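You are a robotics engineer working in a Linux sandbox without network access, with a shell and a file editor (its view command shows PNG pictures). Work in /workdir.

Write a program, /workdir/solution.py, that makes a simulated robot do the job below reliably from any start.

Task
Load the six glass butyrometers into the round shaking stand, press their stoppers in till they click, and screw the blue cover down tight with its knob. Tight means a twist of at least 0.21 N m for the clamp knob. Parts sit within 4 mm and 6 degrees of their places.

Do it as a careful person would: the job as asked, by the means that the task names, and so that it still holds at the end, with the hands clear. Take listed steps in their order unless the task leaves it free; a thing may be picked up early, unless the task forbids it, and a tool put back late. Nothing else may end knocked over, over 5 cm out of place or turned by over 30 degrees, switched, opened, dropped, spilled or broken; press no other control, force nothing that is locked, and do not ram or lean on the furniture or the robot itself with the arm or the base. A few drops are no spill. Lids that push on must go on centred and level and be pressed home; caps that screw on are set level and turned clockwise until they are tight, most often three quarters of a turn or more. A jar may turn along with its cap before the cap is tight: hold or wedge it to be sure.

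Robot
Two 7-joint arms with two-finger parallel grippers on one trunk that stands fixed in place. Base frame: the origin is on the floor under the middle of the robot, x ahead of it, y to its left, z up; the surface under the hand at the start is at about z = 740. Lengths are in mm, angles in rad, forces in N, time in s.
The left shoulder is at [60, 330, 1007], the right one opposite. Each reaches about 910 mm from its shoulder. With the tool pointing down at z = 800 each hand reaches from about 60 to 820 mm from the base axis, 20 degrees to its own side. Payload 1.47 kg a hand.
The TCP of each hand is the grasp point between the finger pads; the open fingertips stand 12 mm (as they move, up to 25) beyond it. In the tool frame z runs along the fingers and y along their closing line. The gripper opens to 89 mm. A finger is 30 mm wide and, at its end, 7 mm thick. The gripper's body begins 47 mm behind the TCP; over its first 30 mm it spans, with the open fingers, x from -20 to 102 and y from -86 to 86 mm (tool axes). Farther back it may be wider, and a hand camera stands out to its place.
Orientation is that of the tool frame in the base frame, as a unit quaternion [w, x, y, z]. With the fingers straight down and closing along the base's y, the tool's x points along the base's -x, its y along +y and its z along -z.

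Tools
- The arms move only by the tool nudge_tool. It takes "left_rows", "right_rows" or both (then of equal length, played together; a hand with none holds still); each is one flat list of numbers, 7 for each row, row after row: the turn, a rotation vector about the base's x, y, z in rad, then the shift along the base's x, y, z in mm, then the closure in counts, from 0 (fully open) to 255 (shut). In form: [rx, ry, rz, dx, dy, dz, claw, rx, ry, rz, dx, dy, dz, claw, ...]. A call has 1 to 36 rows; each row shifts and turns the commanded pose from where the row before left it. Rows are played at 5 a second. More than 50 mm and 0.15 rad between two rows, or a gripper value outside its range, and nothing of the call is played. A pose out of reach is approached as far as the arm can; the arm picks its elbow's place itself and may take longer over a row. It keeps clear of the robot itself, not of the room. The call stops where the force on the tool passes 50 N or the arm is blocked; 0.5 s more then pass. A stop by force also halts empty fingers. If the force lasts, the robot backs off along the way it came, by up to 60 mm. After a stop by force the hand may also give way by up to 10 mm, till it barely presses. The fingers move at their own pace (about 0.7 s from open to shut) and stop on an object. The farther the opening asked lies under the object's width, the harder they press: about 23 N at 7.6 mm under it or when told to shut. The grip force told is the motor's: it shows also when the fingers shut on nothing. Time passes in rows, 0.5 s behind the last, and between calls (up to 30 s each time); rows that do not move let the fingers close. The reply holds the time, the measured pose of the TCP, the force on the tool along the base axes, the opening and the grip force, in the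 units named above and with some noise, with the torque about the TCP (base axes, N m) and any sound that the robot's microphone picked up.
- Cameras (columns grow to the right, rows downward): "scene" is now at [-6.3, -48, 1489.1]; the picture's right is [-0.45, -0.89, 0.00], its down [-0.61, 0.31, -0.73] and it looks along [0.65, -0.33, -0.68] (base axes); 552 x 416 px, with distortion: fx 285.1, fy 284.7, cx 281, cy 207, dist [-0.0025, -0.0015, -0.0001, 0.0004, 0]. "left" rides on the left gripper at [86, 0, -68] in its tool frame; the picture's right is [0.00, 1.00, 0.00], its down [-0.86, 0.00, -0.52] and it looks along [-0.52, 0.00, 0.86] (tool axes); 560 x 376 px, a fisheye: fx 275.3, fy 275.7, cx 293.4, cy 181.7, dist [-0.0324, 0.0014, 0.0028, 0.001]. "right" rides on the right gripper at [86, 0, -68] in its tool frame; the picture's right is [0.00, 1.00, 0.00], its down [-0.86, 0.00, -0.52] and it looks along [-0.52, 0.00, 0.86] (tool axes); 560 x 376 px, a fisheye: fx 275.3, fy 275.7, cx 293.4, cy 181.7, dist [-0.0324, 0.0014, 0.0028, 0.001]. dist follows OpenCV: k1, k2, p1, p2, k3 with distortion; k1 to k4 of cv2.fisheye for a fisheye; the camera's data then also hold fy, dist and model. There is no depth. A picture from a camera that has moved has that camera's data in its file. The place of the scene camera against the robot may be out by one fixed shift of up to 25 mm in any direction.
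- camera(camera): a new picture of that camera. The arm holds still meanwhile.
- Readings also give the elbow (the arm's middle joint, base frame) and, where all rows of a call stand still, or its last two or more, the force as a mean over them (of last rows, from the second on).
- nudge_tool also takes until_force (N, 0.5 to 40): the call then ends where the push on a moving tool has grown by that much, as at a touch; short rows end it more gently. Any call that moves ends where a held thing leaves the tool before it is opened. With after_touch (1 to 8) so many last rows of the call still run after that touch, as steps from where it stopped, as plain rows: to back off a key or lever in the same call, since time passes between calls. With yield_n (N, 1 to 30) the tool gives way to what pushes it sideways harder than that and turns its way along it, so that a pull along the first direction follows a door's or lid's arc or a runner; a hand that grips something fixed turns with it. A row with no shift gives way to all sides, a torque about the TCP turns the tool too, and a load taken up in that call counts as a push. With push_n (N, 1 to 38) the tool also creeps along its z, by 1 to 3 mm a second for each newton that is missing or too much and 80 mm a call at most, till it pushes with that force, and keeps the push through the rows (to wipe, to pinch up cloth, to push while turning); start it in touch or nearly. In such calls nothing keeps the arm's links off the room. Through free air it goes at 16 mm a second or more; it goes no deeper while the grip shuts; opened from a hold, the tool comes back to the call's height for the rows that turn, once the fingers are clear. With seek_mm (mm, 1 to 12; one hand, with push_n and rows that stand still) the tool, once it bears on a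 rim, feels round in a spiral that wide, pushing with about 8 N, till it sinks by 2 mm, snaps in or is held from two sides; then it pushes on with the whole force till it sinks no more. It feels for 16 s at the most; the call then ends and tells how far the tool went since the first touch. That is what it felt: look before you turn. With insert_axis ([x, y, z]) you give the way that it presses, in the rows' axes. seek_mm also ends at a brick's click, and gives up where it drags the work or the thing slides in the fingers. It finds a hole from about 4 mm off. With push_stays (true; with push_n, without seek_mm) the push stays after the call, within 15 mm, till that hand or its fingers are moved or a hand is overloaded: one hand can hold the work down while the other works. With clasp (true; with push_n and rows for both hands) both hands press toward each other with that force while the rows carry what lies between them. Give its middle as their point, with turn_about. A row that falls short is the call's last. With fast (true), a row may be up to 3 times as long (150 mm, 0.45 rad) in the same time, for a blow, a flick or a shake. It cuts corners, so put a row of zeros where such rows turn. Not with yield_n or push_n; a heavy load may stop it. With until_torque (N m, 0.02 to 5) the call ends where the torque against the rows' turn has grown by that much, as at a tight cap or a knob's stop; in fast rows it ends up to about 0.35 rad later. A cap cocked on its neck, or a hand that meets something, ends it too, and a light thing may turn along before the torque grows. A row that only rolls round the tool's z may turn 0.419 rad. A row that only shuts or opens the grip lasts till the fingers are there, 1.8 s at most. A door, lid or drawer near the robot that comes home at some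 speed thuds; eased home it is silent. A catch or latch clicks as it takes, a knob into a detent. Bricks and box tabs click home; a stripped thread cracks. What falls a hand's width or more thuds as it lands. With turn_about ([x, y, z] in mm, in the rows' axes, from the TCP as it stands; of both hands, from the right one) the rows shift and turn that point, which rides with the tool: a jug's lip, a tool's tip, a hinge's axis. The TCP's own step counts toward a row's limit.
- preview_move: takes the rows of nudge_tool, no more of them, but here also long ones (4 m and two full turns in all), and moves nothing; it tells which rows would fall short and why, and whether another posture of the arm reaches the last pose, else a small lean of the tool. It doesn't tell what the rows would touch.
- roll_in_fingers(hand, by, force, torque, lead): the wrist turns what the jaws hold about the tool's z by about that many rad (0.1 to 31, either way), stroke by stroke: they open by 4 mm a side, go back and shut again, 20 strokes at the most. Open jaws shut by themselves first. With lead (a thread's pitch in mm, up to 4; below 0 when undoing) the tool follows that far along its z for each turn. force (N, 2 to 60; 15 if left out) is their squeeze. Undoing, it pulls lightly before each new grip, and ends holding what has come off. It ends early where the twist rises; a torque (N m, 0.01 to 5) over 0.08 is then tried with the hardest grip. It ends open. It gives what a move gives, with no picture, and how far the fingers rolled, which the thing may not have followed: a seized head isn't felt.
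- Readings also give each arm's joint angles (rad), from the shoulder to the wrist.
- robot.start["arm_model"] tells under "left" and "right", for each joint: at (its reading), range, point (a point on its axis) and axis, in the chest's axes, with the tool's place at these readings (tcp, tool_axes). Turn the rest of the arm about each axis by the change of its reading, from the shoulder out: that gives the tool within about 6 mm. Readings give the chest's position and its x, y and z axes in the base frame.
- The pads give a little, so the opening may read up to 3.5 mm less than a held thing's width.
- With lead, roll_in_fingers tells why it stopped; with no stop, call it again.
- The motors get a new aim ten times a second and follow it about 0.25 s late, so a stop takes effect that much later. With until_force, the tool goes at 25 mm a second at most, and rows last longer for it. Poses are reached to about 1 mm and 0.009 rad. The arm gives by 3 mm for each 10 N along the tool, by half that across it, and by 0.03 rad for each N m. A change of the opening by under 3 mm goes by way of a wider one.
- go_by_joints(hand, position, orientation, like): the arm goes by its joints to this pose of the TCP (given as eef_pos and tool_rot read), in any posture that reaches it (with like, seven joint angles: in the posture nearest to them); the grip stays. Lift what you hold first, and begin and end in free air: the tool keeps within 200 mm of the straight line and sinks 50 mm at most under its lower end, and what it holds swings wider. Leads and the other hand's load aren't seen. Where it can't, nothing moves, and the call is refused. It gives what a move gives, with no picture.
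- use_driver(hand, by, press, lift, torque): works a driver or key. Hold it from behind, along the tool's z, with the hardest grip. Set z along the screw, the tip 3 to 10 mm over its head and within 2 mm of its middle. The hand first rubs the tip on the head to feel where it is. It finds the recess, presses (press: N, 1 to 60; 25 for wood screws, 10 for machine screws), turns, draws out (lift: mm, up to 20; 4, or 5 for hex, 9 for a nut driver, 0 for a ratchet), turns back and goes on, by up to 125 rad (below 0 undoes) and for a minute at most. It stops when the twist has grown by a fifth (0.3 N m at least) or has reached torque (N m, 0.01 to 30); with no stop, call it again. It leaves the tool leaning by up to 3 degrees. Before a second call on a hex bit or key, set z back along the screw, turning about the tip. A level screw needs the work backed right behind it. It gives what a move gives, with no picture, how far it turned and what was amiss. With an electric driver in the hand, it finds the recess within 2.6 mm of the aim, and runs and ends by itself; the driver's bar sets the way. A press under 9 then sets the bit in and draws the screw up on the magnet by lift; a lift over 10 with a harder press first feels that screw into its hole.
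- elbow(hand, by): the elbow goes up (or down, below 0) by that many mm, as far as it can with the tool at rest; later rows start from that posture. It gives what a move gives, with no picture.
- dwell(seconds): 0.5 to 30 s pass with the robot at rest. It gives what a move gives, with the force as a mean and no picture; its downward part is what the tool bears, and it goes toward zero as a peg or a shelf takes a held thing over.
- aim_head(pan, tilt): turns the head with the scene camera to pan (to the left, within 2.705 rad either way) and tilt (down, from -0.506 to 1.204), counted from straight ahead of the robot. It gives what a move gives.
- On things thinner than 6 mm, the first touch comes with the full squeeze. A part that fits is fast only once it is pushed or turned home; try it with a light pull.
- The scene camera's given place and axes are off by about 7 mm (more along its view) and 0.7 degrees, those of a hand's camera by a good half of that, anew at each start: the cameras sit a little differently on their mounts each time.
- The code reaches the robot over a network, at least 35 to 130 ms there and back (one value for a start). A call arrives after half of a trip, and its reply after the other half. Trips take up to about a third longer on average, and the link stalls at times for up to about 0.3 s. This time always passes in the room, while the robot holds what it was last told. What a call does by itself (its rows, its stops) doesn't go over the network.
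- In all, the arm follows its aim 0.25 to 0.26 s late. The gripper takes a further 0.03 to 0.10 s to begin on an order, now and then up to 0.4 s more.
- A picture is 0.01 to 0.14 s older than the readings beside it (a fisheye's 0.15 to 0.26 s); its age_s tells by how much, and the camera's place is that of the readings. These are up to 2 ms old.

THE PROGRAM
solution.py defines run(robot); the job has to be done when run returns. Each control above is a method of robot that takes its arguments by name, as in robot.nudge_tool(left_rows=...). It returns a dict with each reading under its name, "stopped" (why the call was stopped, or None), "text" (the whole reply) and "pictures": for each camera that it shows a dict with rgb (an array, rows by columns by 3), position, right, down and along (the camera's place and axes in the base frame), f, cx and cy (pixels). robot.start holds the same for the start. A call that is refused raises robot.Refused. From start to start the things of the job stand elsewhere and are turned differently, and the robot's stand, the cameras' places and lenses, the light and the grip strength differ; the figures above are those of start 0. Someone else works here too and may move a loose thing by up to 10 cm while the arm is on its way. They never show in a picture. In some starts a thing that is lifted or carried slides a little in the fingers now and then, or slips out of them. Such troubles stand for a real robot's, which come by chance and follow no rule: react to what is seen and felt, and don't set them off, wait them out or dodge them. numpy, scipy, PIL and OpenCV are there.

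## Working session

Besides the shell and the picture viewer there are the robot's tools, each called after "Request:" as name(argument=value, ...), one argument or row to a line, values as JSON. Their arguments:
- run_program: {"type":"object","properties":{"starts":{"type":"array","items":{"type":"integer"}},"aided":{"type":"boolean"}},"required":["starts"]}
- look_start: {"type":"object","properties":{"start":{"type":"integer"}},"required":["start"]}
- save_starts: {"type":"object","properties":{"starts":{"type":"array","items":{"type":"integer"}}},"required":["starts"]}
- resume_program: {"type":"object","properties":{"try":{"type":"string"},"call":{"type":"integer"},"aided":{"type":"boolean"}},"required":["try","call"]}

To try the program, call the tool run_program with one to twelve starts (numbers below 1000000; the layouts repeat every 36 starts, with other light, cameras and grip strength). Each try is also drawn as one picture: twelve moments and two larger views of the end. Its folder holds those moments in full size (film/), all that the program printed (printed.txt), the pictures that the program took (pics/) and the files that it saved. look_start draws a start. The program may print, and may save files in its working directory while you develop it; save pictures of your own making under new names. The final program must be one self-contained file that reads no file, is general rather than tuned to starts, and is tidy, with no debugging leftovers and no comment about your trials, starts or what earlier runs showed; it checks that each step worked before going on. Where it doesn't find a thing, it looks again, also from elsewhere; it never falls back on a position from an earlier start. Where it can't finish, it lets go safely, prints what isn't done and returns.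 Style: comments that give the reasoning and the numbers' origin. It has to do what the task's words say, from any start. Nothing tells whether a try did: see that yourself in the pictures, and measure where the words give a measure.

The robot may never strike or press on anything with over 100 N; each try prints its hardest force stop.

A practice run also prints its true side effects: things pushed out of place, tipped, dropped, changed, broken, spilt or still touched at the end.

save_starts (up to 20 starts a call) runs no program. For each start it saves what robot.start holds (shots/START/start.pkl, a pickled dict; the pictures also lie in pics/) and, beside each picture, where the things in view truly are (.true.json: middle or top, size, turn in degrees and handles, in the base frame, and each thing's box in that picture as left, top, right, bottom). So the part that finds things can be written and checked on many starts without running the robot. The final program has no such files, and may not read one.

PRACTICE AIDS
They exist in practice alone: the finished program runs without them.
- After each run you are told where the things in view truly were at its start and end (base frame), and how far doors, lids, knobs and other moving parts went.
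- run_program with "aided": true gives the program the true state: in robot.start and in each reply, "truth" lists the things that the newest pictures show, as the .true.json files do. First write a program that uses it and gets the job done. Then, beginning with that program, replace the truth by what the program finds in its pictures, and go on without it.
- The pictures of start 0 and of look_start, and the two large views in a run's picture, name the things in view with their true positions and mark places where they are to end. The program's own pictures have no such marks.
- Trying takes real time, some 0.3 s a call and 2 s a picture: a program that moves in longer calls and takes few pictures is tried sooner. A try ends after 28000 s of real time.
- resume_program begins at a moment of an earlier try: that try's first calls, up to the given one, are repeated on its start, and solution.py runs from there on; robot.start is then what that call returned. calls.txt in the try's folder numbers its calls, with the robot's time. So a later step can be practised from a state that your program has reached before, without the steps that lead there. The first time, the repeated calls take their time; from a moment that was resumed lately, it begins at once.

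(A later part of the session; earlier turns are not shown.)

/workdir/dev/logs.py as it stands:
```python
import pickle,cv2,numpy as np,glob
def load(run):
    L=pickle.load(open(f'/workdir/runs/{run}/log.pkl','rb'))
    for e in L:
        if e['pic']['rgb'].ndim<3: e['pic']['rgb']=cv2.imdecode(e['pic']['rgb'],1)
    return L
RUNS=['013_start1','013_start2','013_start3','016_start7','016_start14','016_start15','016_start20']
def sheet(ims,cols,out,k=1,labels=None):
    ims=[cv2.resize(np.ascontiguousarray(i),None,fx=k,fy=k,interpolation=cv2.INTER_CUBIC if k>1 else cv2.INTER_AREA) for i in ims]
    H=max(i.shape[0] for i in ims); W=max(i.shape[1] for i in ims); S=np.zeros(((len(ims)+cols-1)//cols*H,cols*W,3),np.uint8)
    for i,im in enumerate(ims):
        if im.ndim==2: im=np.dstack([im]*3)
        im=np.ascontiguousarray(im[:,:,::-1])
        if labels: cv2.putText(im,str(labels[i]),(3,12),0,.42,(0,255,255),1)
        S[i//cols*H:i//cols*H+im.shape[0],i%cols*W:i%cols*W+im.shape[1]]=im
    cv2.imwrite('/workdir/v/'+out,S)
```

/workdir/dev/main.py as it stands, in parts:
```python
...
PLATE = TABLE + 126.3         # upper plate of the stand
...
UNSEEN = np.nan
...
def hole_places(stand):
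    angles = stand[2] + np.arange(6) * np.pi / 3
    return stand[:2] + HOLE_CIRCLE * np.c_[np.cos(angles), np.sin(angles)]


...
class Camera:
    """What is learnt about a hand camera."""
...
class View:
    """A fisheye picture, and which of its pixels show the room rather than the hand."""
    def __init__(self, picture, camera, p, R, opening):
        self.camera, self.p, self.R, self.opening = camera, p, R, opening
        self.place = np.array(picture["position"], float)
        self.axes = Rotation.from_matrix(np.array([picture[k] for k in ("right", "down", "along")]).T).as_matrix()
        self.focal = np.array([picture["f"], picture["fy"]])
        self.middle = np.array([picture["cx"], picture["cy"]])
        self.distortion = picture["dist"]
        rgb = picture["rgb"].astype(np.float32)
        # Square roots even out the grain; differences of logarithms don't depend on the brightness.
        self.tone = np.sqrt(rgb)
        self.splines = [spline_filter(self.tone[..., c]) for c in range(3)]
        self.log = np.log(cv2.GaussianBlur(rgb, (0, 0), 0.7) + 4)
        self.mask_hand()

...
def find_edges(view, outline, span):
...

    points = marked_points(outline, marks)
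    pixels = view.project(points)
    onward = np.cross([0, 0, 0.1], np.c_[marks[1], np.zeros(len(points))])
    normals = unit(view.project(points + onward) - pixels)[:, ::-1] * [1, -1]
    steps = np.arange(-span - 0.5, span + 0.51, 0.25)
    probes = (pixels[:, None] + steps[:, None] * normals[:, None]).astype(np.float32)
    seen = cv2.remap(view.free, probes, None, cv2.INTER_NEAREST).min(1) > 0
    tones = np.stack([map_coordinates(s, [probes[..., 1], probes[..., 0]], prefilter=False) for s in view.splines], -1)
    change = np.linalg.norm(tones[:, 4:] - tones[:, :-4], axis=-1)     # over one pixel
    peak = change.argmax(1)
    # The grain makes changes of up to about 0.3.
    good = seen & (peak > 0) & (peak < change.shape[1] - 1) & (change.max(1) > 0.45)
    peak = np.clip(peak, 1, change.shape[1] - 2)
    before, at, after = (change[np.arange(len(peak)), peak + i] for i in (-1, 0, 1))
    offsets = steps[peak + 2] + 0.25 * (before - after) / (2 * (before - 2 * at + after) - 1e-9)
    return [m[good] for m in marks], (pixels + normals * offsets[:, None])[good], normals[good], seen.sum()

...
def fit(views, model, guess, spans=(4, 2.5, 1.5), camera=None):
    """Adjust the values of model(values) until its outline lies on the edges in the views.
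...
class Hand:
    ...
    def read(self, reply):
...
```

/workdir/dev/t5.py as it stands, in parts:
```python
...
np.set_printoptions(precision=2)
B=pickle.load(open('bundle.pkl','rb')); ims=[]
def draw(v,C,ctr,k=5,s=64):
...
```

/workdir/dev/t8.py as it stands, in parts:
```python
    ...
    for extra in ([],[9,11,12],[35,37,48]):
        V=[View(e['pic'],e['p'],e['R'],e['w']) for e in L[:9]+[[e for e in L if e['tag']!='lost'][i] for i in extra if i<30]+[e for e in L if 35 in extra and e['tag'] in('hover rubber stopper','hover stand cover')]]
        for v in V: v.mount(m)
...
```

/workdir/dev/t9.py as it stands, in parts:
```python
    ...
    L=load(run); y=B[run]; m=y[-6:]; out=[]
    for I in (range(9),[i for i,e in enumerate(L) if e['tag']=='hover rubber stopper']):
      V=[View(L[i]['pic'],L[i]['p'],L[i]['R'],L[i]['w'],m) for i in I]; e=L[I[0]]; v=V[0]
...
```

View /workdir/v/a.png

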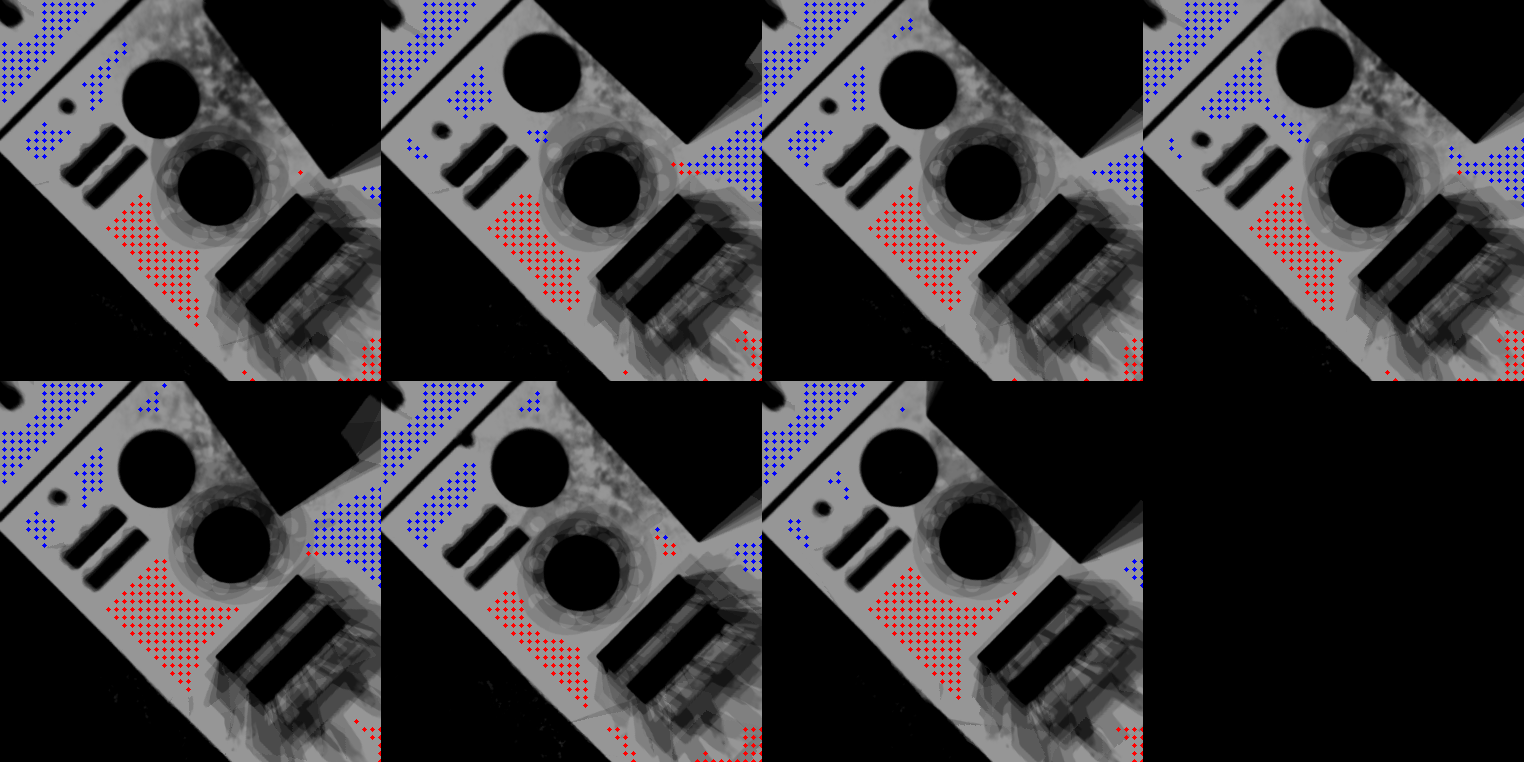

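```bash
cd /workdir/dev; cat > u2.py <<'E'
from logs import *; import time,types,sys
src=open('main.py').read()
np.set_printoptions(suppress=True,linewidth=220,precision=2)
B=pickle.load(open('bundle.pkl','rb'))
for G in (0.5,1,2.2):
    s=src.replace("spline_filter(self.tone[..., c])","spline_filter(rgb[..., c]**%g)"%G).replace("    change = np.linalg.norm(tones[:, 4:] - tones[:, :-4], axis=-1) ","    tones = tones/(2*%g*(np.abs(tones).mean(1,keepdims=True)+4**%g)**((%g-.5)/%g))\n    change = np.linalg.norm(tones[:, 4:] - tones[:, :-4], axis=-1) "%(G,G,G,G))
    exec(s); print('gamma',G)
    for run in RUNS:
        L=load(run); y=B[run]; cam=Camera(); cam.mount=y[-6:].copy(); mk=lambda e:View(e['pic'],cam,e['p'],e['R'],e['w'])
        V=[mk(e) for e in L[:9]]; S=y[5:17]
        far=fit(V,lambda x:np.c_[x[3:].reshape(6,2),np.tile(x[:3],(6,1))],np.r_[9.8,771.2,758.6,S],(3,2,1.5))
        N=[mk(e) for e in L if e['tag']=='hover rubber stopper']; Q=far.values[3:].reshape(6,2); R=[]
        for v in N:
            q=Q[np.linalg.norm(Q-v.p[:2],axis=1).argmin()]; f=fit([v],lambda x:np.array([[*x,771.2,758.6]]),[*q,9.8]); R.append(f.values-[*q,0])
        st=fit(V,lambda x:np.array([[*x[:2],x[3],PLATE,UNSEEN]]+[[*h,x[4],UNSEEN,PLATE] for h in hole_places(x)]),[*y[:3],72,12.5])
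        cv=fit(V,lambda x:np.array([[*x,748.7,748.4]]),[*y[3:5],72]); cn=fit([mk(e) for e in L if e['tag']=='hover stand cover'],lambda x:np.array([[*x,748.7,748.4]]),[*y[3:5],72])
        print('  ',run,'far',far.values[:3],round(far.support,2),'near',np.mean(R,0),'stand',st.values[3:],round(st.support,2),'cover',cv.values[2].round(2),cn.values-[*cv.values[:2],0])
E
python u2.py
```

```text
gamma 0.5
   013_start1 far [  9.28 770.04 759.93] 0.91 near [-0.16 -0.29  9.65] stand [72.22 12.31] 0.85 cover 71.57 [-0.56 -0.44 71.95]
   013_start2 far [  9.56 770.97 758.82] 0.96 near [-0.63 -0.19  9.77] stand [72.16 12.5 ] 0.9 cover 71.62 [-1.03  0.19 72.03]
   013_start3 far [  9.58 770.53 758.94] 0.95 near [-0.17  0.    9.79] stand [72.11 12.45] 0.91 cover 71.56 [-0.42 -0.07 72.01]
   016_start7 far [  9.39 771.3  759.61] 0.95 near [-0.09 -0.41  9.73] stand [72.18 12.38] 0.88 cover 71.51 [-0.52  0.02 72.3 ]
   016_start14 far [  9.65 770.81 758.73] 0.95 near [-0.11 -0.29  9.82] stand [72.13 12.45] 0.92 cover 71.66 [-0.75 -0.59 72.13]
   016_start15 far [  9.48 770.59 759.3 ] 0.94 near [-0.02  0.01  9.73] stand [72.16 12.37] 0.89 cover 71.61 [-0.55  0.24 72.32]
   016_start20 far [  9.31 770.08 760.36] 0.95 near [ 0.07 -0.02  9.58] stand [72.24 12.24] 0.89 cover 71.54 [-0.02 -0.23 72.  ]
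gamma 1
   013_start1 far [  9.57 770.08 759.  ] 0.94 near [-0.17 -0.36  9.8 ] stand [72.11 12.42] 0.85 cover 71.5 [-0.65 -0.51 71.91]
   013_start2 far [  9.84 770.45 758.42] 0.96 near [-0.58 -0.24  9.88] stand [72.09 12.57] 0.9 cover 71.53 [-0.94  0.17 71.91]
   013_start3 far [  9.84 770.11 758.51] 0.96 near [-0.13 -0.06  9.89] stand [72.03 12.53] 0.91 cover 71.5 [-0.53 -0.06 72.02]
   016_start7 far [  9.69 770.79 759.03] 0.97 near [-0.01 -0.46  9.84] stand [72.1  12.46] 0.88 cover 71.42 [-0.72 -0.03 72.31]
   016_start14 far [  9.87 770.52 758.5 ] 0.95 near [-0.07 -0.32  9.91] stand [72.07 12.53] 0.92 cover 71.6 [-0.8  -0.69 72.09]
   016_start15 far [  9.75 770.28 758.58] 0.95 near [ 0.01 -0.06  9.86] stand [72.07 12.46] 0.89 cover 71.53 [-0.73  0.22 72.3 ]
   016_start20 far [  9.59 770.16 759.52] 0.96 near [ 0.1  -0.05  9.74] stand [72.12 12.37] 0.9 cover 71.51 [-0.09 -0.33 71.95]
gamma 2.2
   013_start1 far [ 10.26 769.27 758.24] 0.96 near [-0.15 -0.48 10.06] stand [71.88 12.67] 0.85 cover 71.3 [-0.85 -0.64 71.9 ]
   013_start2 far [ 10.34 769.53 758.17] 0.97 near [-0.49 -0.3  10.08] stand [71.94 12.7 ] 0.91 cover 71.34 [-1.    0.24 71.74]
   013_start3 far [ 10.32 769.41 758.15] 0.96 near [-0.04 -0.1  10.09] stand [71.88 12.69] 0.91 cover 71.39 [-0.78 -0.15 72.01]
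   016_start7 far [ 10.25 769.86 758.61] 0.98 near [ 0.07 -0.5  10.06] stand [71.92 12.67] 0.89 cover 71.25 [-1.31 -0.03 72.47]
   016_start14 far [ 10.27 770.07 758.22] 0.95 near [-0.02 -0.33 10.06] stand [71.92 12.68] 0.92 cover 71.49 [-0.97 -0.8  72.03]
   016_start15 far [ 10.31 769.4  758.07] 0.96 near [ 0.04 -0.18 10.07] stand [71.88 12.64] 0.9 cover 71.36 [-1.24  0.32 72.43]
   016_start20 far [ 10.26 769.48 758.63] 0.97 near [ 0.16 -0.18 10.04] stand [71.83 12.64] 0.9 cover 71.42 [-0.3  -0.56 71.86]
```

```bash
cd /workdir/dev; python - <<'E'
s=open('main.py').read()
s=s.replace("""        # Square roots even out the grain; differences of logarithms don't depend on the brightness.
        self.tone = np.sqrt(rgb)
        self.splines = [spline_filter(self.tone[..., c]) for c in range(3)]
""","""        # Square roots even out the grain, the power 1.5 leaves a blurred edge in its true
        # place, and differences of logarithms don't depend on the brightness.
        self.tone = np.sqrt(rgb)
        self.splines = [spline_filter(rgb[..., c] ** 1.5) for c in range(3)]
""")
s=s.replace("""    tones = np.stack([map_coordinates(s, [probes[..., 1], probes[..., 0]], prefilter=False) for s in view.splines], -1)
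""","""    light = np.stack([map_coordinates(s, [probes[..., 1], probes[..., 0]], prefilter=False) for s in view.splines], -1)
    tones = light / (3 * (np.abs(light).mean(1, keepdims=True) + 8) ** (2 / 3))    # scaled like the square roots
""")
open('main.py','w').write(s)
E
cat > u2.py <<'E'
from logs import *; from main import *
np.set_printoptions(suppress=True,linewidth=220,precision=2)
B=pickle.load(open('bundle.pkl','rb'))
for run in RUNS:
    L=load(run); y=B[run]; cam=Camera(); cam.mount=y[-6:].copy(); mk=lambda e:View(e['pic'],cam,e['p'],e['R'],e['w'])
    V=[mk(e) for e in L[:9]]; k=[t['centre'][:2] for t in L[1]['truth'] if t['name']=='clamp knob'][0]
    def model(x):
        d=x[31:-6]
        rows=[[*x[:2],d[0],d[1],UNSEEN]]+[[*h,d[2],UNSEEN,d[1]] for h in hole_places(x)]+[[*x[3:5],*d[3:6]]]+[[*p,*d[6:9]] for p in x[5:17].reshape(6,2)]
        for p in x[17:29].reshape(6,2): rows+=[[*p,d[9],d[10],d[10]],[*p,d[11],UNSEEN,d[12]],[*p,d[13],UNSEEN,d[14]]]
        return np.array(rows+[[*x[29:31],*d[15:18]]])
    f=fit(V,model,np.r_[y[:29],k,72,866.3,12.5,71.8,748.7,748.4,10,770.5,758.4,10.8,909.2,10.7,875,12.95,864,15.8,761.2,741.5,y[-6:]],(3,2,1.5),cam)
    print(f.values[31:-6],round(f.support,2))
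    if run[:3]=='016':
        N=[mk(e) for e in L if e['tag'] in('hover stand cover','hover rubber stopper')]; g=fit(V+N,lambda x:np.array([x]),np.r_[y[3:5],72,748.7,748.4],(3,2,1.5)); print('      cover',g.values[2:],g.support)
E
python u2.py
```

```text
[ 71.98 866.14  12.51  71.32 748.84 748.17   9.88 769.74 758.46  10.56 908.75  10.4  874.36  12.98 863.13  15.79 760.16 740.1 ] 0.89
[ 71.93 866.02  12.62  71.15 749.4  748.48  10.07 769.76 758.02  10.61 908.62  10.59 874.79  13.1  863.3   15.95 760.75 740.44] 0.93
[ 71.88 865.91  12.57  71.39 748.02 747.32  10.05 769.47 757.92  10.64 908.93  10.6  875.24  13.03 863.54  16.04 759.87 739.83] 0.93
[ 71.94 866.15  12.55  70.92 749.49 747.83   9.95 770.16 758.55  10.64 908.69  10.6  874.87  12.98 863.3   15.96 760.7  740.83] 0.93
      cover [ 71.19 749.54 748.65] 0.9554597701149425
[ 71.85 866.38  12.63  71.46 748.81 748.47  10.07 770.08 758.2   10.55 908.89  10.54 874.94  13.07 863.27  16.02 760.73 740.56] 0.91
      cover [ 71.45 749.34 749.42] 0.9359391965255157
[ 71.97 866.46  12.57  71.49 748.41 748.06  10.01 769.85 758.19  10.71 909.54  10.45 875.66  13.08 864.38  15.93 759.75 739.56] 0.92
      cover [ 71.22 750.   748.82] 0.9555555555555556
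[ 71.99 866.35  12.49  71.6  748.3  748.53   9.88 770.05 759.05  10.76 908.98  10.35 874.91  12.95 863.74  15.69 760.67 740.25] 0.91
      cover [ 71.61 749.15 749.41] 0.9655511811023622
```

```bash
cd /workdir; ls; ls dev; sed -n 1,420p dev/main.py
```

```text
dev
pics
runs
shots
solution.py
start0
v
bundle.pkl
crop.py
exp.py
geo.py
kin.py
lib0.py
lib1.py
lik.py
lik2.py
logs.py
m1.py
m2.py
m3.py
m4.py
main.py
mk.sh
mount0.npy
mounts.pkl
p1.py
plan.py
proto.py
see.py
sheet.py
skel.py
summ.py
t1.py
t10.py
t2.py
t3.py
t4.py
t5.py
t6.py
t7.py
t8.py
t9.py
u1.py
u2.py
"""Load six butyrometers into the shaking stand, stopper them and clamp the cover on.

The right hand does the work and finds everything with its own camera.  The left
hand only lends its camera, to see the pockets in the underside of the cover.

All parts are round and stand upright, so each is modelled as a few level circles.
A coarse search by colour or by edges proposes places; fitting the circles to the
edges in the pictures then measures and confirms them.

Every step is checked.  A failed check raises Trouble: the hand puts back what it
holds, looks over the table anew and takes that step again.

Lengths are in mm and in the base frame.  Angles are in rad, but the azimuth and
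tilt of the tool are in degrees.
"""
from collections import namedtuple

import cv2
import numpy as np
from scipy.ndimage import distance_transform_edt, map_coordinates, maximum_filter, spline_filter
from scipy.optimize import least_squares
from scipy.spatial.transform import Rotation


class Trouble(Exception):
    """A step did not go as it should."""


# ---------------------------------------------------------------- the parts
# The table's height is given.  The sizes of the parts are as measured in
# calibrated pictures and by touch.

TABLE = 740.0
PLATE = TABLE + 126.3         # upper plate of the stand
POST_TOP = TABLE + 203        # the 16 mm post in its middle ...
STUD_TOP = TABLE + 250        # ... goes on as an 8 mm stud
HOLE_CIRCLE = 52.0            # radius on which its six holes lie
TUBE_TOP = TABLE + 196        # the same in the rack and in the stand
TUBE_LENGTH = 190.0
STOPPER_HOME = TUBE_TOP + 14  # top of a stopper that has clicked in
STOPPER_LENGTH = 26.0
COVER_HEIGHT = 30.0           # up to the top of its hub
COVER_HOME = TABLE + 235.5    # hub's top with the stoppers in the 5 mm deep pockets
KNOB_HEIGHT = 23.0
KNOB_SET = TABLE + 266        # knob's top where it rests on the start of the thread
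KNOB_HOME = COVER_HOME + KNOB_HEIGHT
THREAD_PITCH = 1.25           # M8
TWIST = 0.29                  # N m: the 0.21 asked for, and four times the sensor's noise

EMPTY, LOADED, STOPPERED = range(3)   # what a hole of the stand holds

# An outline has a row for each circle: x, y, radius, height of the half that is
# farther from the camera, height of the nearer half.  An upright cylinder seen
# from above is bounded by the far half of its top and the near half of its foot.
UNSEEN = np.nan


def tube_outline(x, y, top):
    """Top of the milk, top of the tan layer under it, and the rack's hole."""
    return np.array([[x, y, 10.8, top - 26.8, top - 26.8],
                     [x, y, 10.7, UNSEEN, top - 61],
                     [x, y, 12.95, UNSEEN, top - 72]])


def stopper_outline(x, y, top):
    return np.array([[x, y, 9.8, top - 0.8, top - 13.4]])


def cover_outline(x, y, top):
    return np.array([[x, y, 71.8, top - 21.3, top - 21.6]])


def underside_outline(x, y, bottom):
    return np.array([[x, y, 72.0, bottom, bottom + 7]])


def knob_outline(x, y, top):
    return np.array([[x, y, 15.8, top - 1.8, top - 21.5]])


def hole_places(stand):
    angles = stand[2] + np.arange(6) * np.pi / 3
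    return stand[:2] + HOLE_CIRCLE * np.c_[np.cos(angles), np.sin(angles)]


def stand_outline(stand, holes):
    """The stand at (x, y, turn), with what its holes hold."""
    rows = [[stand[0], stand[1], 72.2, PLATE, UNSEEN]]
    for (x, y), held in zip(hole_places(stand), holes):
        rows.append([x, y, 12.4, UNSEEN, PLATE])
        if held == LOADED:
            rows.extend(tube_outline(x, y, TUBE_TOP)[:2])
        elif held == STOPPERED:
            rows.extend(stopper_outline(x, y, STOPPER_HOME))
    return np.array(rows)


# ---------------------------------------------------------------- reach and room

# From the arm model: the shoulder, the length from the TCP back to the flange's
# pivot, the wrist's sideways step there, and the stretched arm up to the wrist.
SHOULDER = np.array([60.0, -330.0, 1007.0])
HAND_LENGTH, WRIST_STEP, ARM_LENGTH = 246.8, 76.0, 648.8
FINGERTIP = 24.0              # so far beyond the TCP the half shut fingers end
FINGER_HALF_WIDTH = 15.0
FULL_OPENING = 89.0
CRUISE = STUD_TOP + 50        # TCP height at which fingers and a small load clear the stud

# Middle and half side of the square of table that the right arm can work on.
WORK_MIDDLE, WORK_HALF = np.array([660.0, -350.0]), 380


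def unit(v):
    return v / (np.linalg.norm(v, axis=-1, keepdims=True) + 1e-9)


def lean(azimuth, tilt):
    """Tool pointing down, its camera towards the azimuth, its fingers swung that way by tilt."""
    return Rotation.from_euler("ZY", [azimuth, -tilt], degrees=True).as_matrix() @ np.diag([1.0, -1, -1])


def hand_boxes(opening):
    """One side of the gripper as boxes in the tool frame (low corner, high corner).

    Five boxes for the finger and its links, three for the body, one for the plug
    at its back and one for the camera.
    """
    h = opening / 2
    return np.array([[-15, h, -18, 15, h + 7, 24], [-9, h + 7, -20, 9, h + 14, 14],
                     [-13, h + 3, -55, 13, h + 19, -13], [-9, h + 19, -45, 9, h + 36, -22],
                     [-9, h + 36, -70, 9, h + 54, -33], [-20, -1, -62, 20, 58, -48],
                     [-25, -1, -75, 25, 58, -62], [-38, -1, -150, 38, 58, -75],
                     [-58, -1, -115, -20, 25, -72], [20, -1, -110, 104, 25, -47]], float)


def pivot_and_wrist(p, R):
    axis = R[:, 2]
    pivot = p - HAND_LENGTH * axis
    inward = SHOULDER - pivot
    return pivot, pivot + WRIST_STEP * unit(inward - axis * (inward @ axis))


def spare_reach(p, R):
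    return ARM_LENGTH - np.linalg.norm(pivot_and_wrist(p, R)[1] - SHOULDER)


def within_reach(p, R):
    """p, drawn level towards the shoulder until the arm reaches it with a little to spare."""
    p = np.array(p, float)
    step = 2 * unit((SHOULDER - p) * [1, 1, 0])
    for _ in range(150):
        if spare_reach(p, R) >= 6:
            break
        p += step
    return p


def rod(xy, radius, foot, top):
    """An upright obstacle as balls: rows of x, y, z, radius."""
    last = top - 0.6 * radius
    return np.array([[*xy[:2], z, radius] for z in [*np.arange(foot, last, radius), last]])


def hoop(xy, radius, z, thickness):
    angles = np.linspace(0, 2 * np.pi, 24, endpoint=False)
    return np.array([[xy[0] + radius * np.cos(a), xy[1] + radius * np.sin(a), z, thickness] for a in angles])


def hand_gap(p, R, opening, balls):
    local = (balls[:, :3] - p) @ R
    local[:, 1] = np.abs(local[:, 1])
    boxes = hand_boxes(opening)
    outside = np.maximum(np.maximum(boxes[:, :3] - local[:, None], local[:, None] - boxes[:, 3:]), 0)
    return (np.linalg.norm(outside, axis=2).min(1) - balls[:, 3]).min()


def arm_gap(p, R, balls):
    """Room round the wrist and the end of the forearm, which are taken as five balls."""
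    pivot, wrist = pivot_and_wrist(p, R)
    back = unit(SHOULDER - wrist)
    arm = np.array([[*(pivot + 60 * R[:, 2]), 48], [*pivot, 62], [*wrist, 75],
                    [*(wrist + 70 * back), 75], [*(wrist + 140 * back), 70]])
    return (np.linalg.norm(balls[:, None, :3] - arm[:, :3], axis=2) - arm[:, 3] - balls[:, 3:]).min()


def grasp_point(xy, tip, R):
    """The TCP that sets the pads astride the upright axis at xy, their lowest corner at height tip."""
    cos, sin = -R[2, 2], R[2, 0]
    # The part of the pads that reaches lowest: 16 mm beyond the TCP, and farther back with more tilt.
    pad = R @ [-min(8.0, np.degrees(np.arcsin(sin)) / 4), 0, 16]
    return np.array([xy[0] - pad[0], xy[1] - pad[1], tip + FINGERTIP * cos + FINGER_HALF_WIDTH * sin])


# A place that the hand must get to: the fingertips' height there, how far it must
# be able to rise from it, and the obstacles around it.
Spot = namedtuple("Spot", "xy tip rise balls")


def ease(spot, opening, R):
    """Above 0 where the pose is possible; about 1 with 25 mm of reach to spare, 12 mm
    of room at the hand and 30 mm at the arm, whose elbow the robot places itself."""
    p = grasp_point(spot.xy, spot.tip, R)
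    margins = np.array([min(spare_reach(p, R), spare_reach(p + [0, 0, spot.rise], R)) / 25,
                        hand_gap(p, R, opening, spot.balls) / 12, arm_gap(p, R, spot.balls) / 30])
    worst = min(margins.min(), 1)
    return worst + 0.1 * np.minimum(margins, 1.6).sum() if worst > 0 else worst - 1


def choose_leans(spots, opening, tilts):
    """An orientation for each spot, all of one tilt, so that a part stays upright between them."""
    azimuths = np.arange(-80, 61, 10)     # what the last joint's range allows
    best, best_score = None, -np.inf
    for tilt in tilts:
        eases = np.array([[ease(spot, opening, lean(a, tilt)) for a in azimuths] for spot in spots])
        # Other things being equal: little tilt, and the camera facing away from the shoulder.
        scores = eases - 0.0025 * tilt - 0.0008 * np.abs(azimuths + 20)
        score = scores.max(1).min() + 0.1 * scores.max(1).sum()
        if eases.max(1).min() > 0 and score > best_score:
            best, best_score = [lean(azimuths[i], tilt) for i in scores.argmax(1)], score
    if best is None:
        raise Trouble("the hand has no reach or no room for this")
    return best


def detour(start, end, posts, reachable):
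    """A way point that takes a hanging tube from start to end, wide of the posts (x, y, radius)."""
    def gap(a, b):
        along = np.clip((posts[:, :2] - a) @ (b - a) / max((b - a) @ (b - a), 1e-9), 0, 1)
        return (np.linalg.norm(a + along[:, None] * (b - a) - posts[:, :2], axis=1) - posts[:, 2]).min()

    def merit(via):
        # 28 mm from the tube's axis is room enough; beyond that the shorter way wins.
        length = np.linalg.norm(via - start) + np.linalg.norm(end - via)
        return min(gap(start, via), gap(via, end), 28) - 0.02 * length

    options = grid((start + end) / 2, 140, 10, 0)[..., :2].reshape(-1, 2)
    for via in sorted(options, key=merit, reverse=True):
        if reachable(via) and min(gap(start, via), gap(via, end)) > 14:
            return via
    raise Trouble("there is no free way for the tube")


# ---------------------------------------------------------------- seeing

class Camera:
    """What is learnt about a hand camera."""
    PLACE = np.array([86.0, 0, -68])      # in the tool frame, as given

    def __init__(self):
        self.mount = np.zeros(6)          # shift and turn against its given pose, in its own axes
        self.cast = np.zeros(3)           # colour cast, as logarithms


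class View:
    """A fisheye picture, and which of its pixels show the room rather than the hand."""

    def __init__(self, picture, camera, p, R, opening):
        self.camera, self.p, self.R, self.opening = camera, p, R, opening
        self.place = np.array(picture["position"], float)
        self.axes = Rotation.from_matrix(np.array([picture[k] for k in ("right", "down", "along")]).T).as_matrix()
        self.focal = np.array([picture["f"], picture["fy"]])
        self.middle = np.array([picture["cx"], picture["cy"]])
        self.distortion = picture["dist"]
        rgb = picture["rgb"].astype(np.float32)
        # Square roots even out the grain, the power 1.5 leaves a blurred edge in its true
        # place, and differences of logarithms don't depend on the brightness.
        self.tone = np.sqrt(rgb)
        self.splines = [spline_filter(rgb[..., c] ** 1.5) for c in range(3)]
        self.log = np.log(cv2.GaussianBlur(rgb, (0, 0), 0.7) + 4)
        self.mask_hand()

    def mask_hand(self):
        free = np.zeros(self.tone.shape[:2], np.uint8)
        cv2.circle(free, tuple(int(c) for c in self.middle), int(1.03 * self.focal[0]), 1, -1)  # the lens's circle
        free[[0, -1]] = free[:, [0, -1]] = 0
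        lattice = np.stack(np.meshgrid(*[[0, 0.5, 1]] * 3), -1).reshape(-1, 3)
        for box in hand_boxes(self.opening)[:7]:
            for side in (1, -1):
                corners = self.project(self.p + (box[:3] + lattice * (box[3:] - box[:3])) * [1, side, 1] @ self.R.T)
                cv2.fillConvexPoly(free, cv2.convexHull(corners.round().astype(np.int32)), 0)
        self.free = cv2.erode(free, np.ones((5, 5))).astype(np.float32)

    @property
    def eye(self):
        return self.place + self.axes @ self.camera.mount[:3]

    def project(self, points):
        local = (points - self.eye) @ self.axes @ Rotation.from_rotvec(self.camera.mount[3:]).as_matrix()
        radius = np.hypot(local[..., 0], local[..., 1]) + 1e-9
        angle = np.arctan2(radius, local[..., 2])
        # Far outside the picture the polynomial would fold back into it, hence the cap.
        bent = angle * np.polyval([*self.distortion[::-1], 1], np.minimum(angle ** 2, 2.5))
        return local[..., :2] * (bent / radius)[..., None] * self.focal + self.middle

    def sample(self, image, points):
        """The image's values at a 2-D array of points, and whether each point is in sight."""
        pixels = self.project(points).astype(np.float32)
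        return cv2.remap(image, pixels, None, cv2.INTER_LINEAR), cv2.remap(self.free, pixels, None, cv2.INTER_NEAREST)

    def colours(self):
        return np.moveaxis(self.log - self.camera.cast.astype(np.float32), 2, 0)


def ramp(value, low, high):
    return np.clip((value - low) / (high - low), 0, 1)


# Colour maps, from 0 to 1.  Each ramp lies about midway between the part's colour
# and its surroundings', in logarithms of the white-balanced channels.
TABLE_TINT = np.array([-0.175, 0, -0.115])    # the green mat against the gripper's white housing


def orange(view):
    r, g, b = view.colours()
    return ramp(r - g, 0.35, 0.55) * ramp(g - b, 0.15, 0.35)


def blue(view):
    r, g, b = view.colours()
    return ramp(b - np.maximum(r, g), 0.12, 0.3)


def green(view):
    r, g, b = view.colours()
    return ramp(g - (r + b) / 2, 0.06, 0.1) * ramp(g - r, 0.0, 0.05)


def black(view):
    mat = green(view)
    lit = view.log[..., 1][mat * view.free > 0.9]
    return ramp((np.median(lit) if lit.size else 0) - view.log.max(2), 0.1, 0.5) * (1 - mat)


def white(view):
    return ramp(np.ptp(view.colours(), axis=0), 0.3, 0.15) * (1 - green(view))


def tan(view):
    """How much yellower than grey, leaving out the stoppers' orange."""
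    r, g, b = view.colours()
    return np.where(r - g > 0.35, 0, np.minimum(r, g) - b)


def colour_cast(views):
    """The mat covers over half of the table, so the greener half of the table is mat."""
    samples = [view.sample(view.log, grid(WORK_MIDDLE, WORK_HALF, 8, TABLE)) for view in views]
    tints = np.vstack([values[seen > 0] for values, seen in samples])
    tints -= tints[:, 1:2].copy()
    return np.median(tints[tints.sum(1) <= np.median(tints.sum(1))], 0) - TABLE_TINT


def grid(middle, half, step, z):
    steps = np.arange(-half, half + step / 2, step)
    x, y = np.meshgrid(middle[0] + steps, middle[1] + steps, indexing="ij")
    return np.stack([x, y, np.full_like(x, z)], -1)


def top_view(views, colour, points):
    """A colour map on a level plane, averaged over the views: what lies in that plane stays sharp."""
    values, seen = np.moveaxis([view.sample(colour(view), points) for view in views], 1, 0)
    return (values * seen).sum(0) / np.maximum(seen.sum(0), 1)


def peaks(score, least, apart):
    """Indices of the local maxima, best first."""
    cells = np.argwhere((score == maximum_filter(score, apart)) & (score > least))
    return sorted(map(tuple, cells), key=lambda cell: -score[cell])


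CELL = 2    # mm; step of the coarse searches, fine enough for the fit to take over


def search_discs(views, middle, half, colour, z, inner, outer):
    """Places at height z that have the colour out to radius inner, and not just beyond radius outer."""
    points = grid(middle, half, CELL, z)
    radius = np.linalg.norm(grid((0, 0), CELL * (outer // CELL + 4), CELL, 0), axis=-1)
    disc, surround = radius <= inner, (radius >= outer) & (radius <= outer + 6)
    score = cv2.filter2D(top_view(views, colour, points), -1, disc / disc.sum() - surround / surround.sum())
    return [points[cell][:2] for cell in peaks(score, 0.3, 2 * (inner // CELL) + 1)]


def search_stoppers(views, middle, half):
    return search_discs(views, middle, half, orange, TABLE + 27, 7, 15)


def search_cover(views, middle, half, top=TABLE + COVER_HEIGHT):
    return search_discs(views, middle, half, blue, top - 21, 66, 80)


def search_knob(views, middle, half):
    return search_discs(views, middle, half, black, TABLE + 12, 12, 23)


def search_tubes(views, middle, half):
    """The glass hardly shows; a tube is a tan band over the rack with white milk above it."""
    points = grid(middle, half, CELL, TUBE_TOP - 66.5)
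    total = count = 0
    for view in views:
        tint, milk = tan(view), white(view)
        level = (view.eye - points) * [1, 1, 0]
        away, facing = np.linalg.norm(level, axis=-1), unit(level)
        across = np.cross(facing, [0, 0, 1])
        band = np.mean([view.sample(tint, points + 11 * (np.cos(a) * facing + np.sin(a) * across))[0]
                        for a in (-0.7, 0, 0.7)], 0)
        above, above_seen = view.sample(tint, points + 11 * facing + [0, 0, 13])
        below, below_seen = view.sample(tint, points + 16 * facing - [0, 0, 6])
        column = np.min([view.sample(milk, points + [0, 0, z])[0] for z in (22, 30, 39)], 0)
        # From straight above the milk hides the band, and from afar it is too thin.
        usable = above_seen * below_seen * (away > 0.25 * (view.eye[2] - PLATE)) * (away < 420)
        total = total + usable * column * np.clip(band - np.maximum(above, below), -0.1, 0.3)
        count = count + usable
    score = total / np.maximum(count, min(len(views), 2))
    return [points[cell][:2] for cell in peaks(score, 0.04, 11)]


def search_stand(views, middle, half, holes, turn):
    """Likely poses of the stand, within 30 degrees of turn.

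    Its steel may look white, grey or green, so only the directions of edges count.
    They are held as complex numbers of twice their angle, which drops their sign.
```

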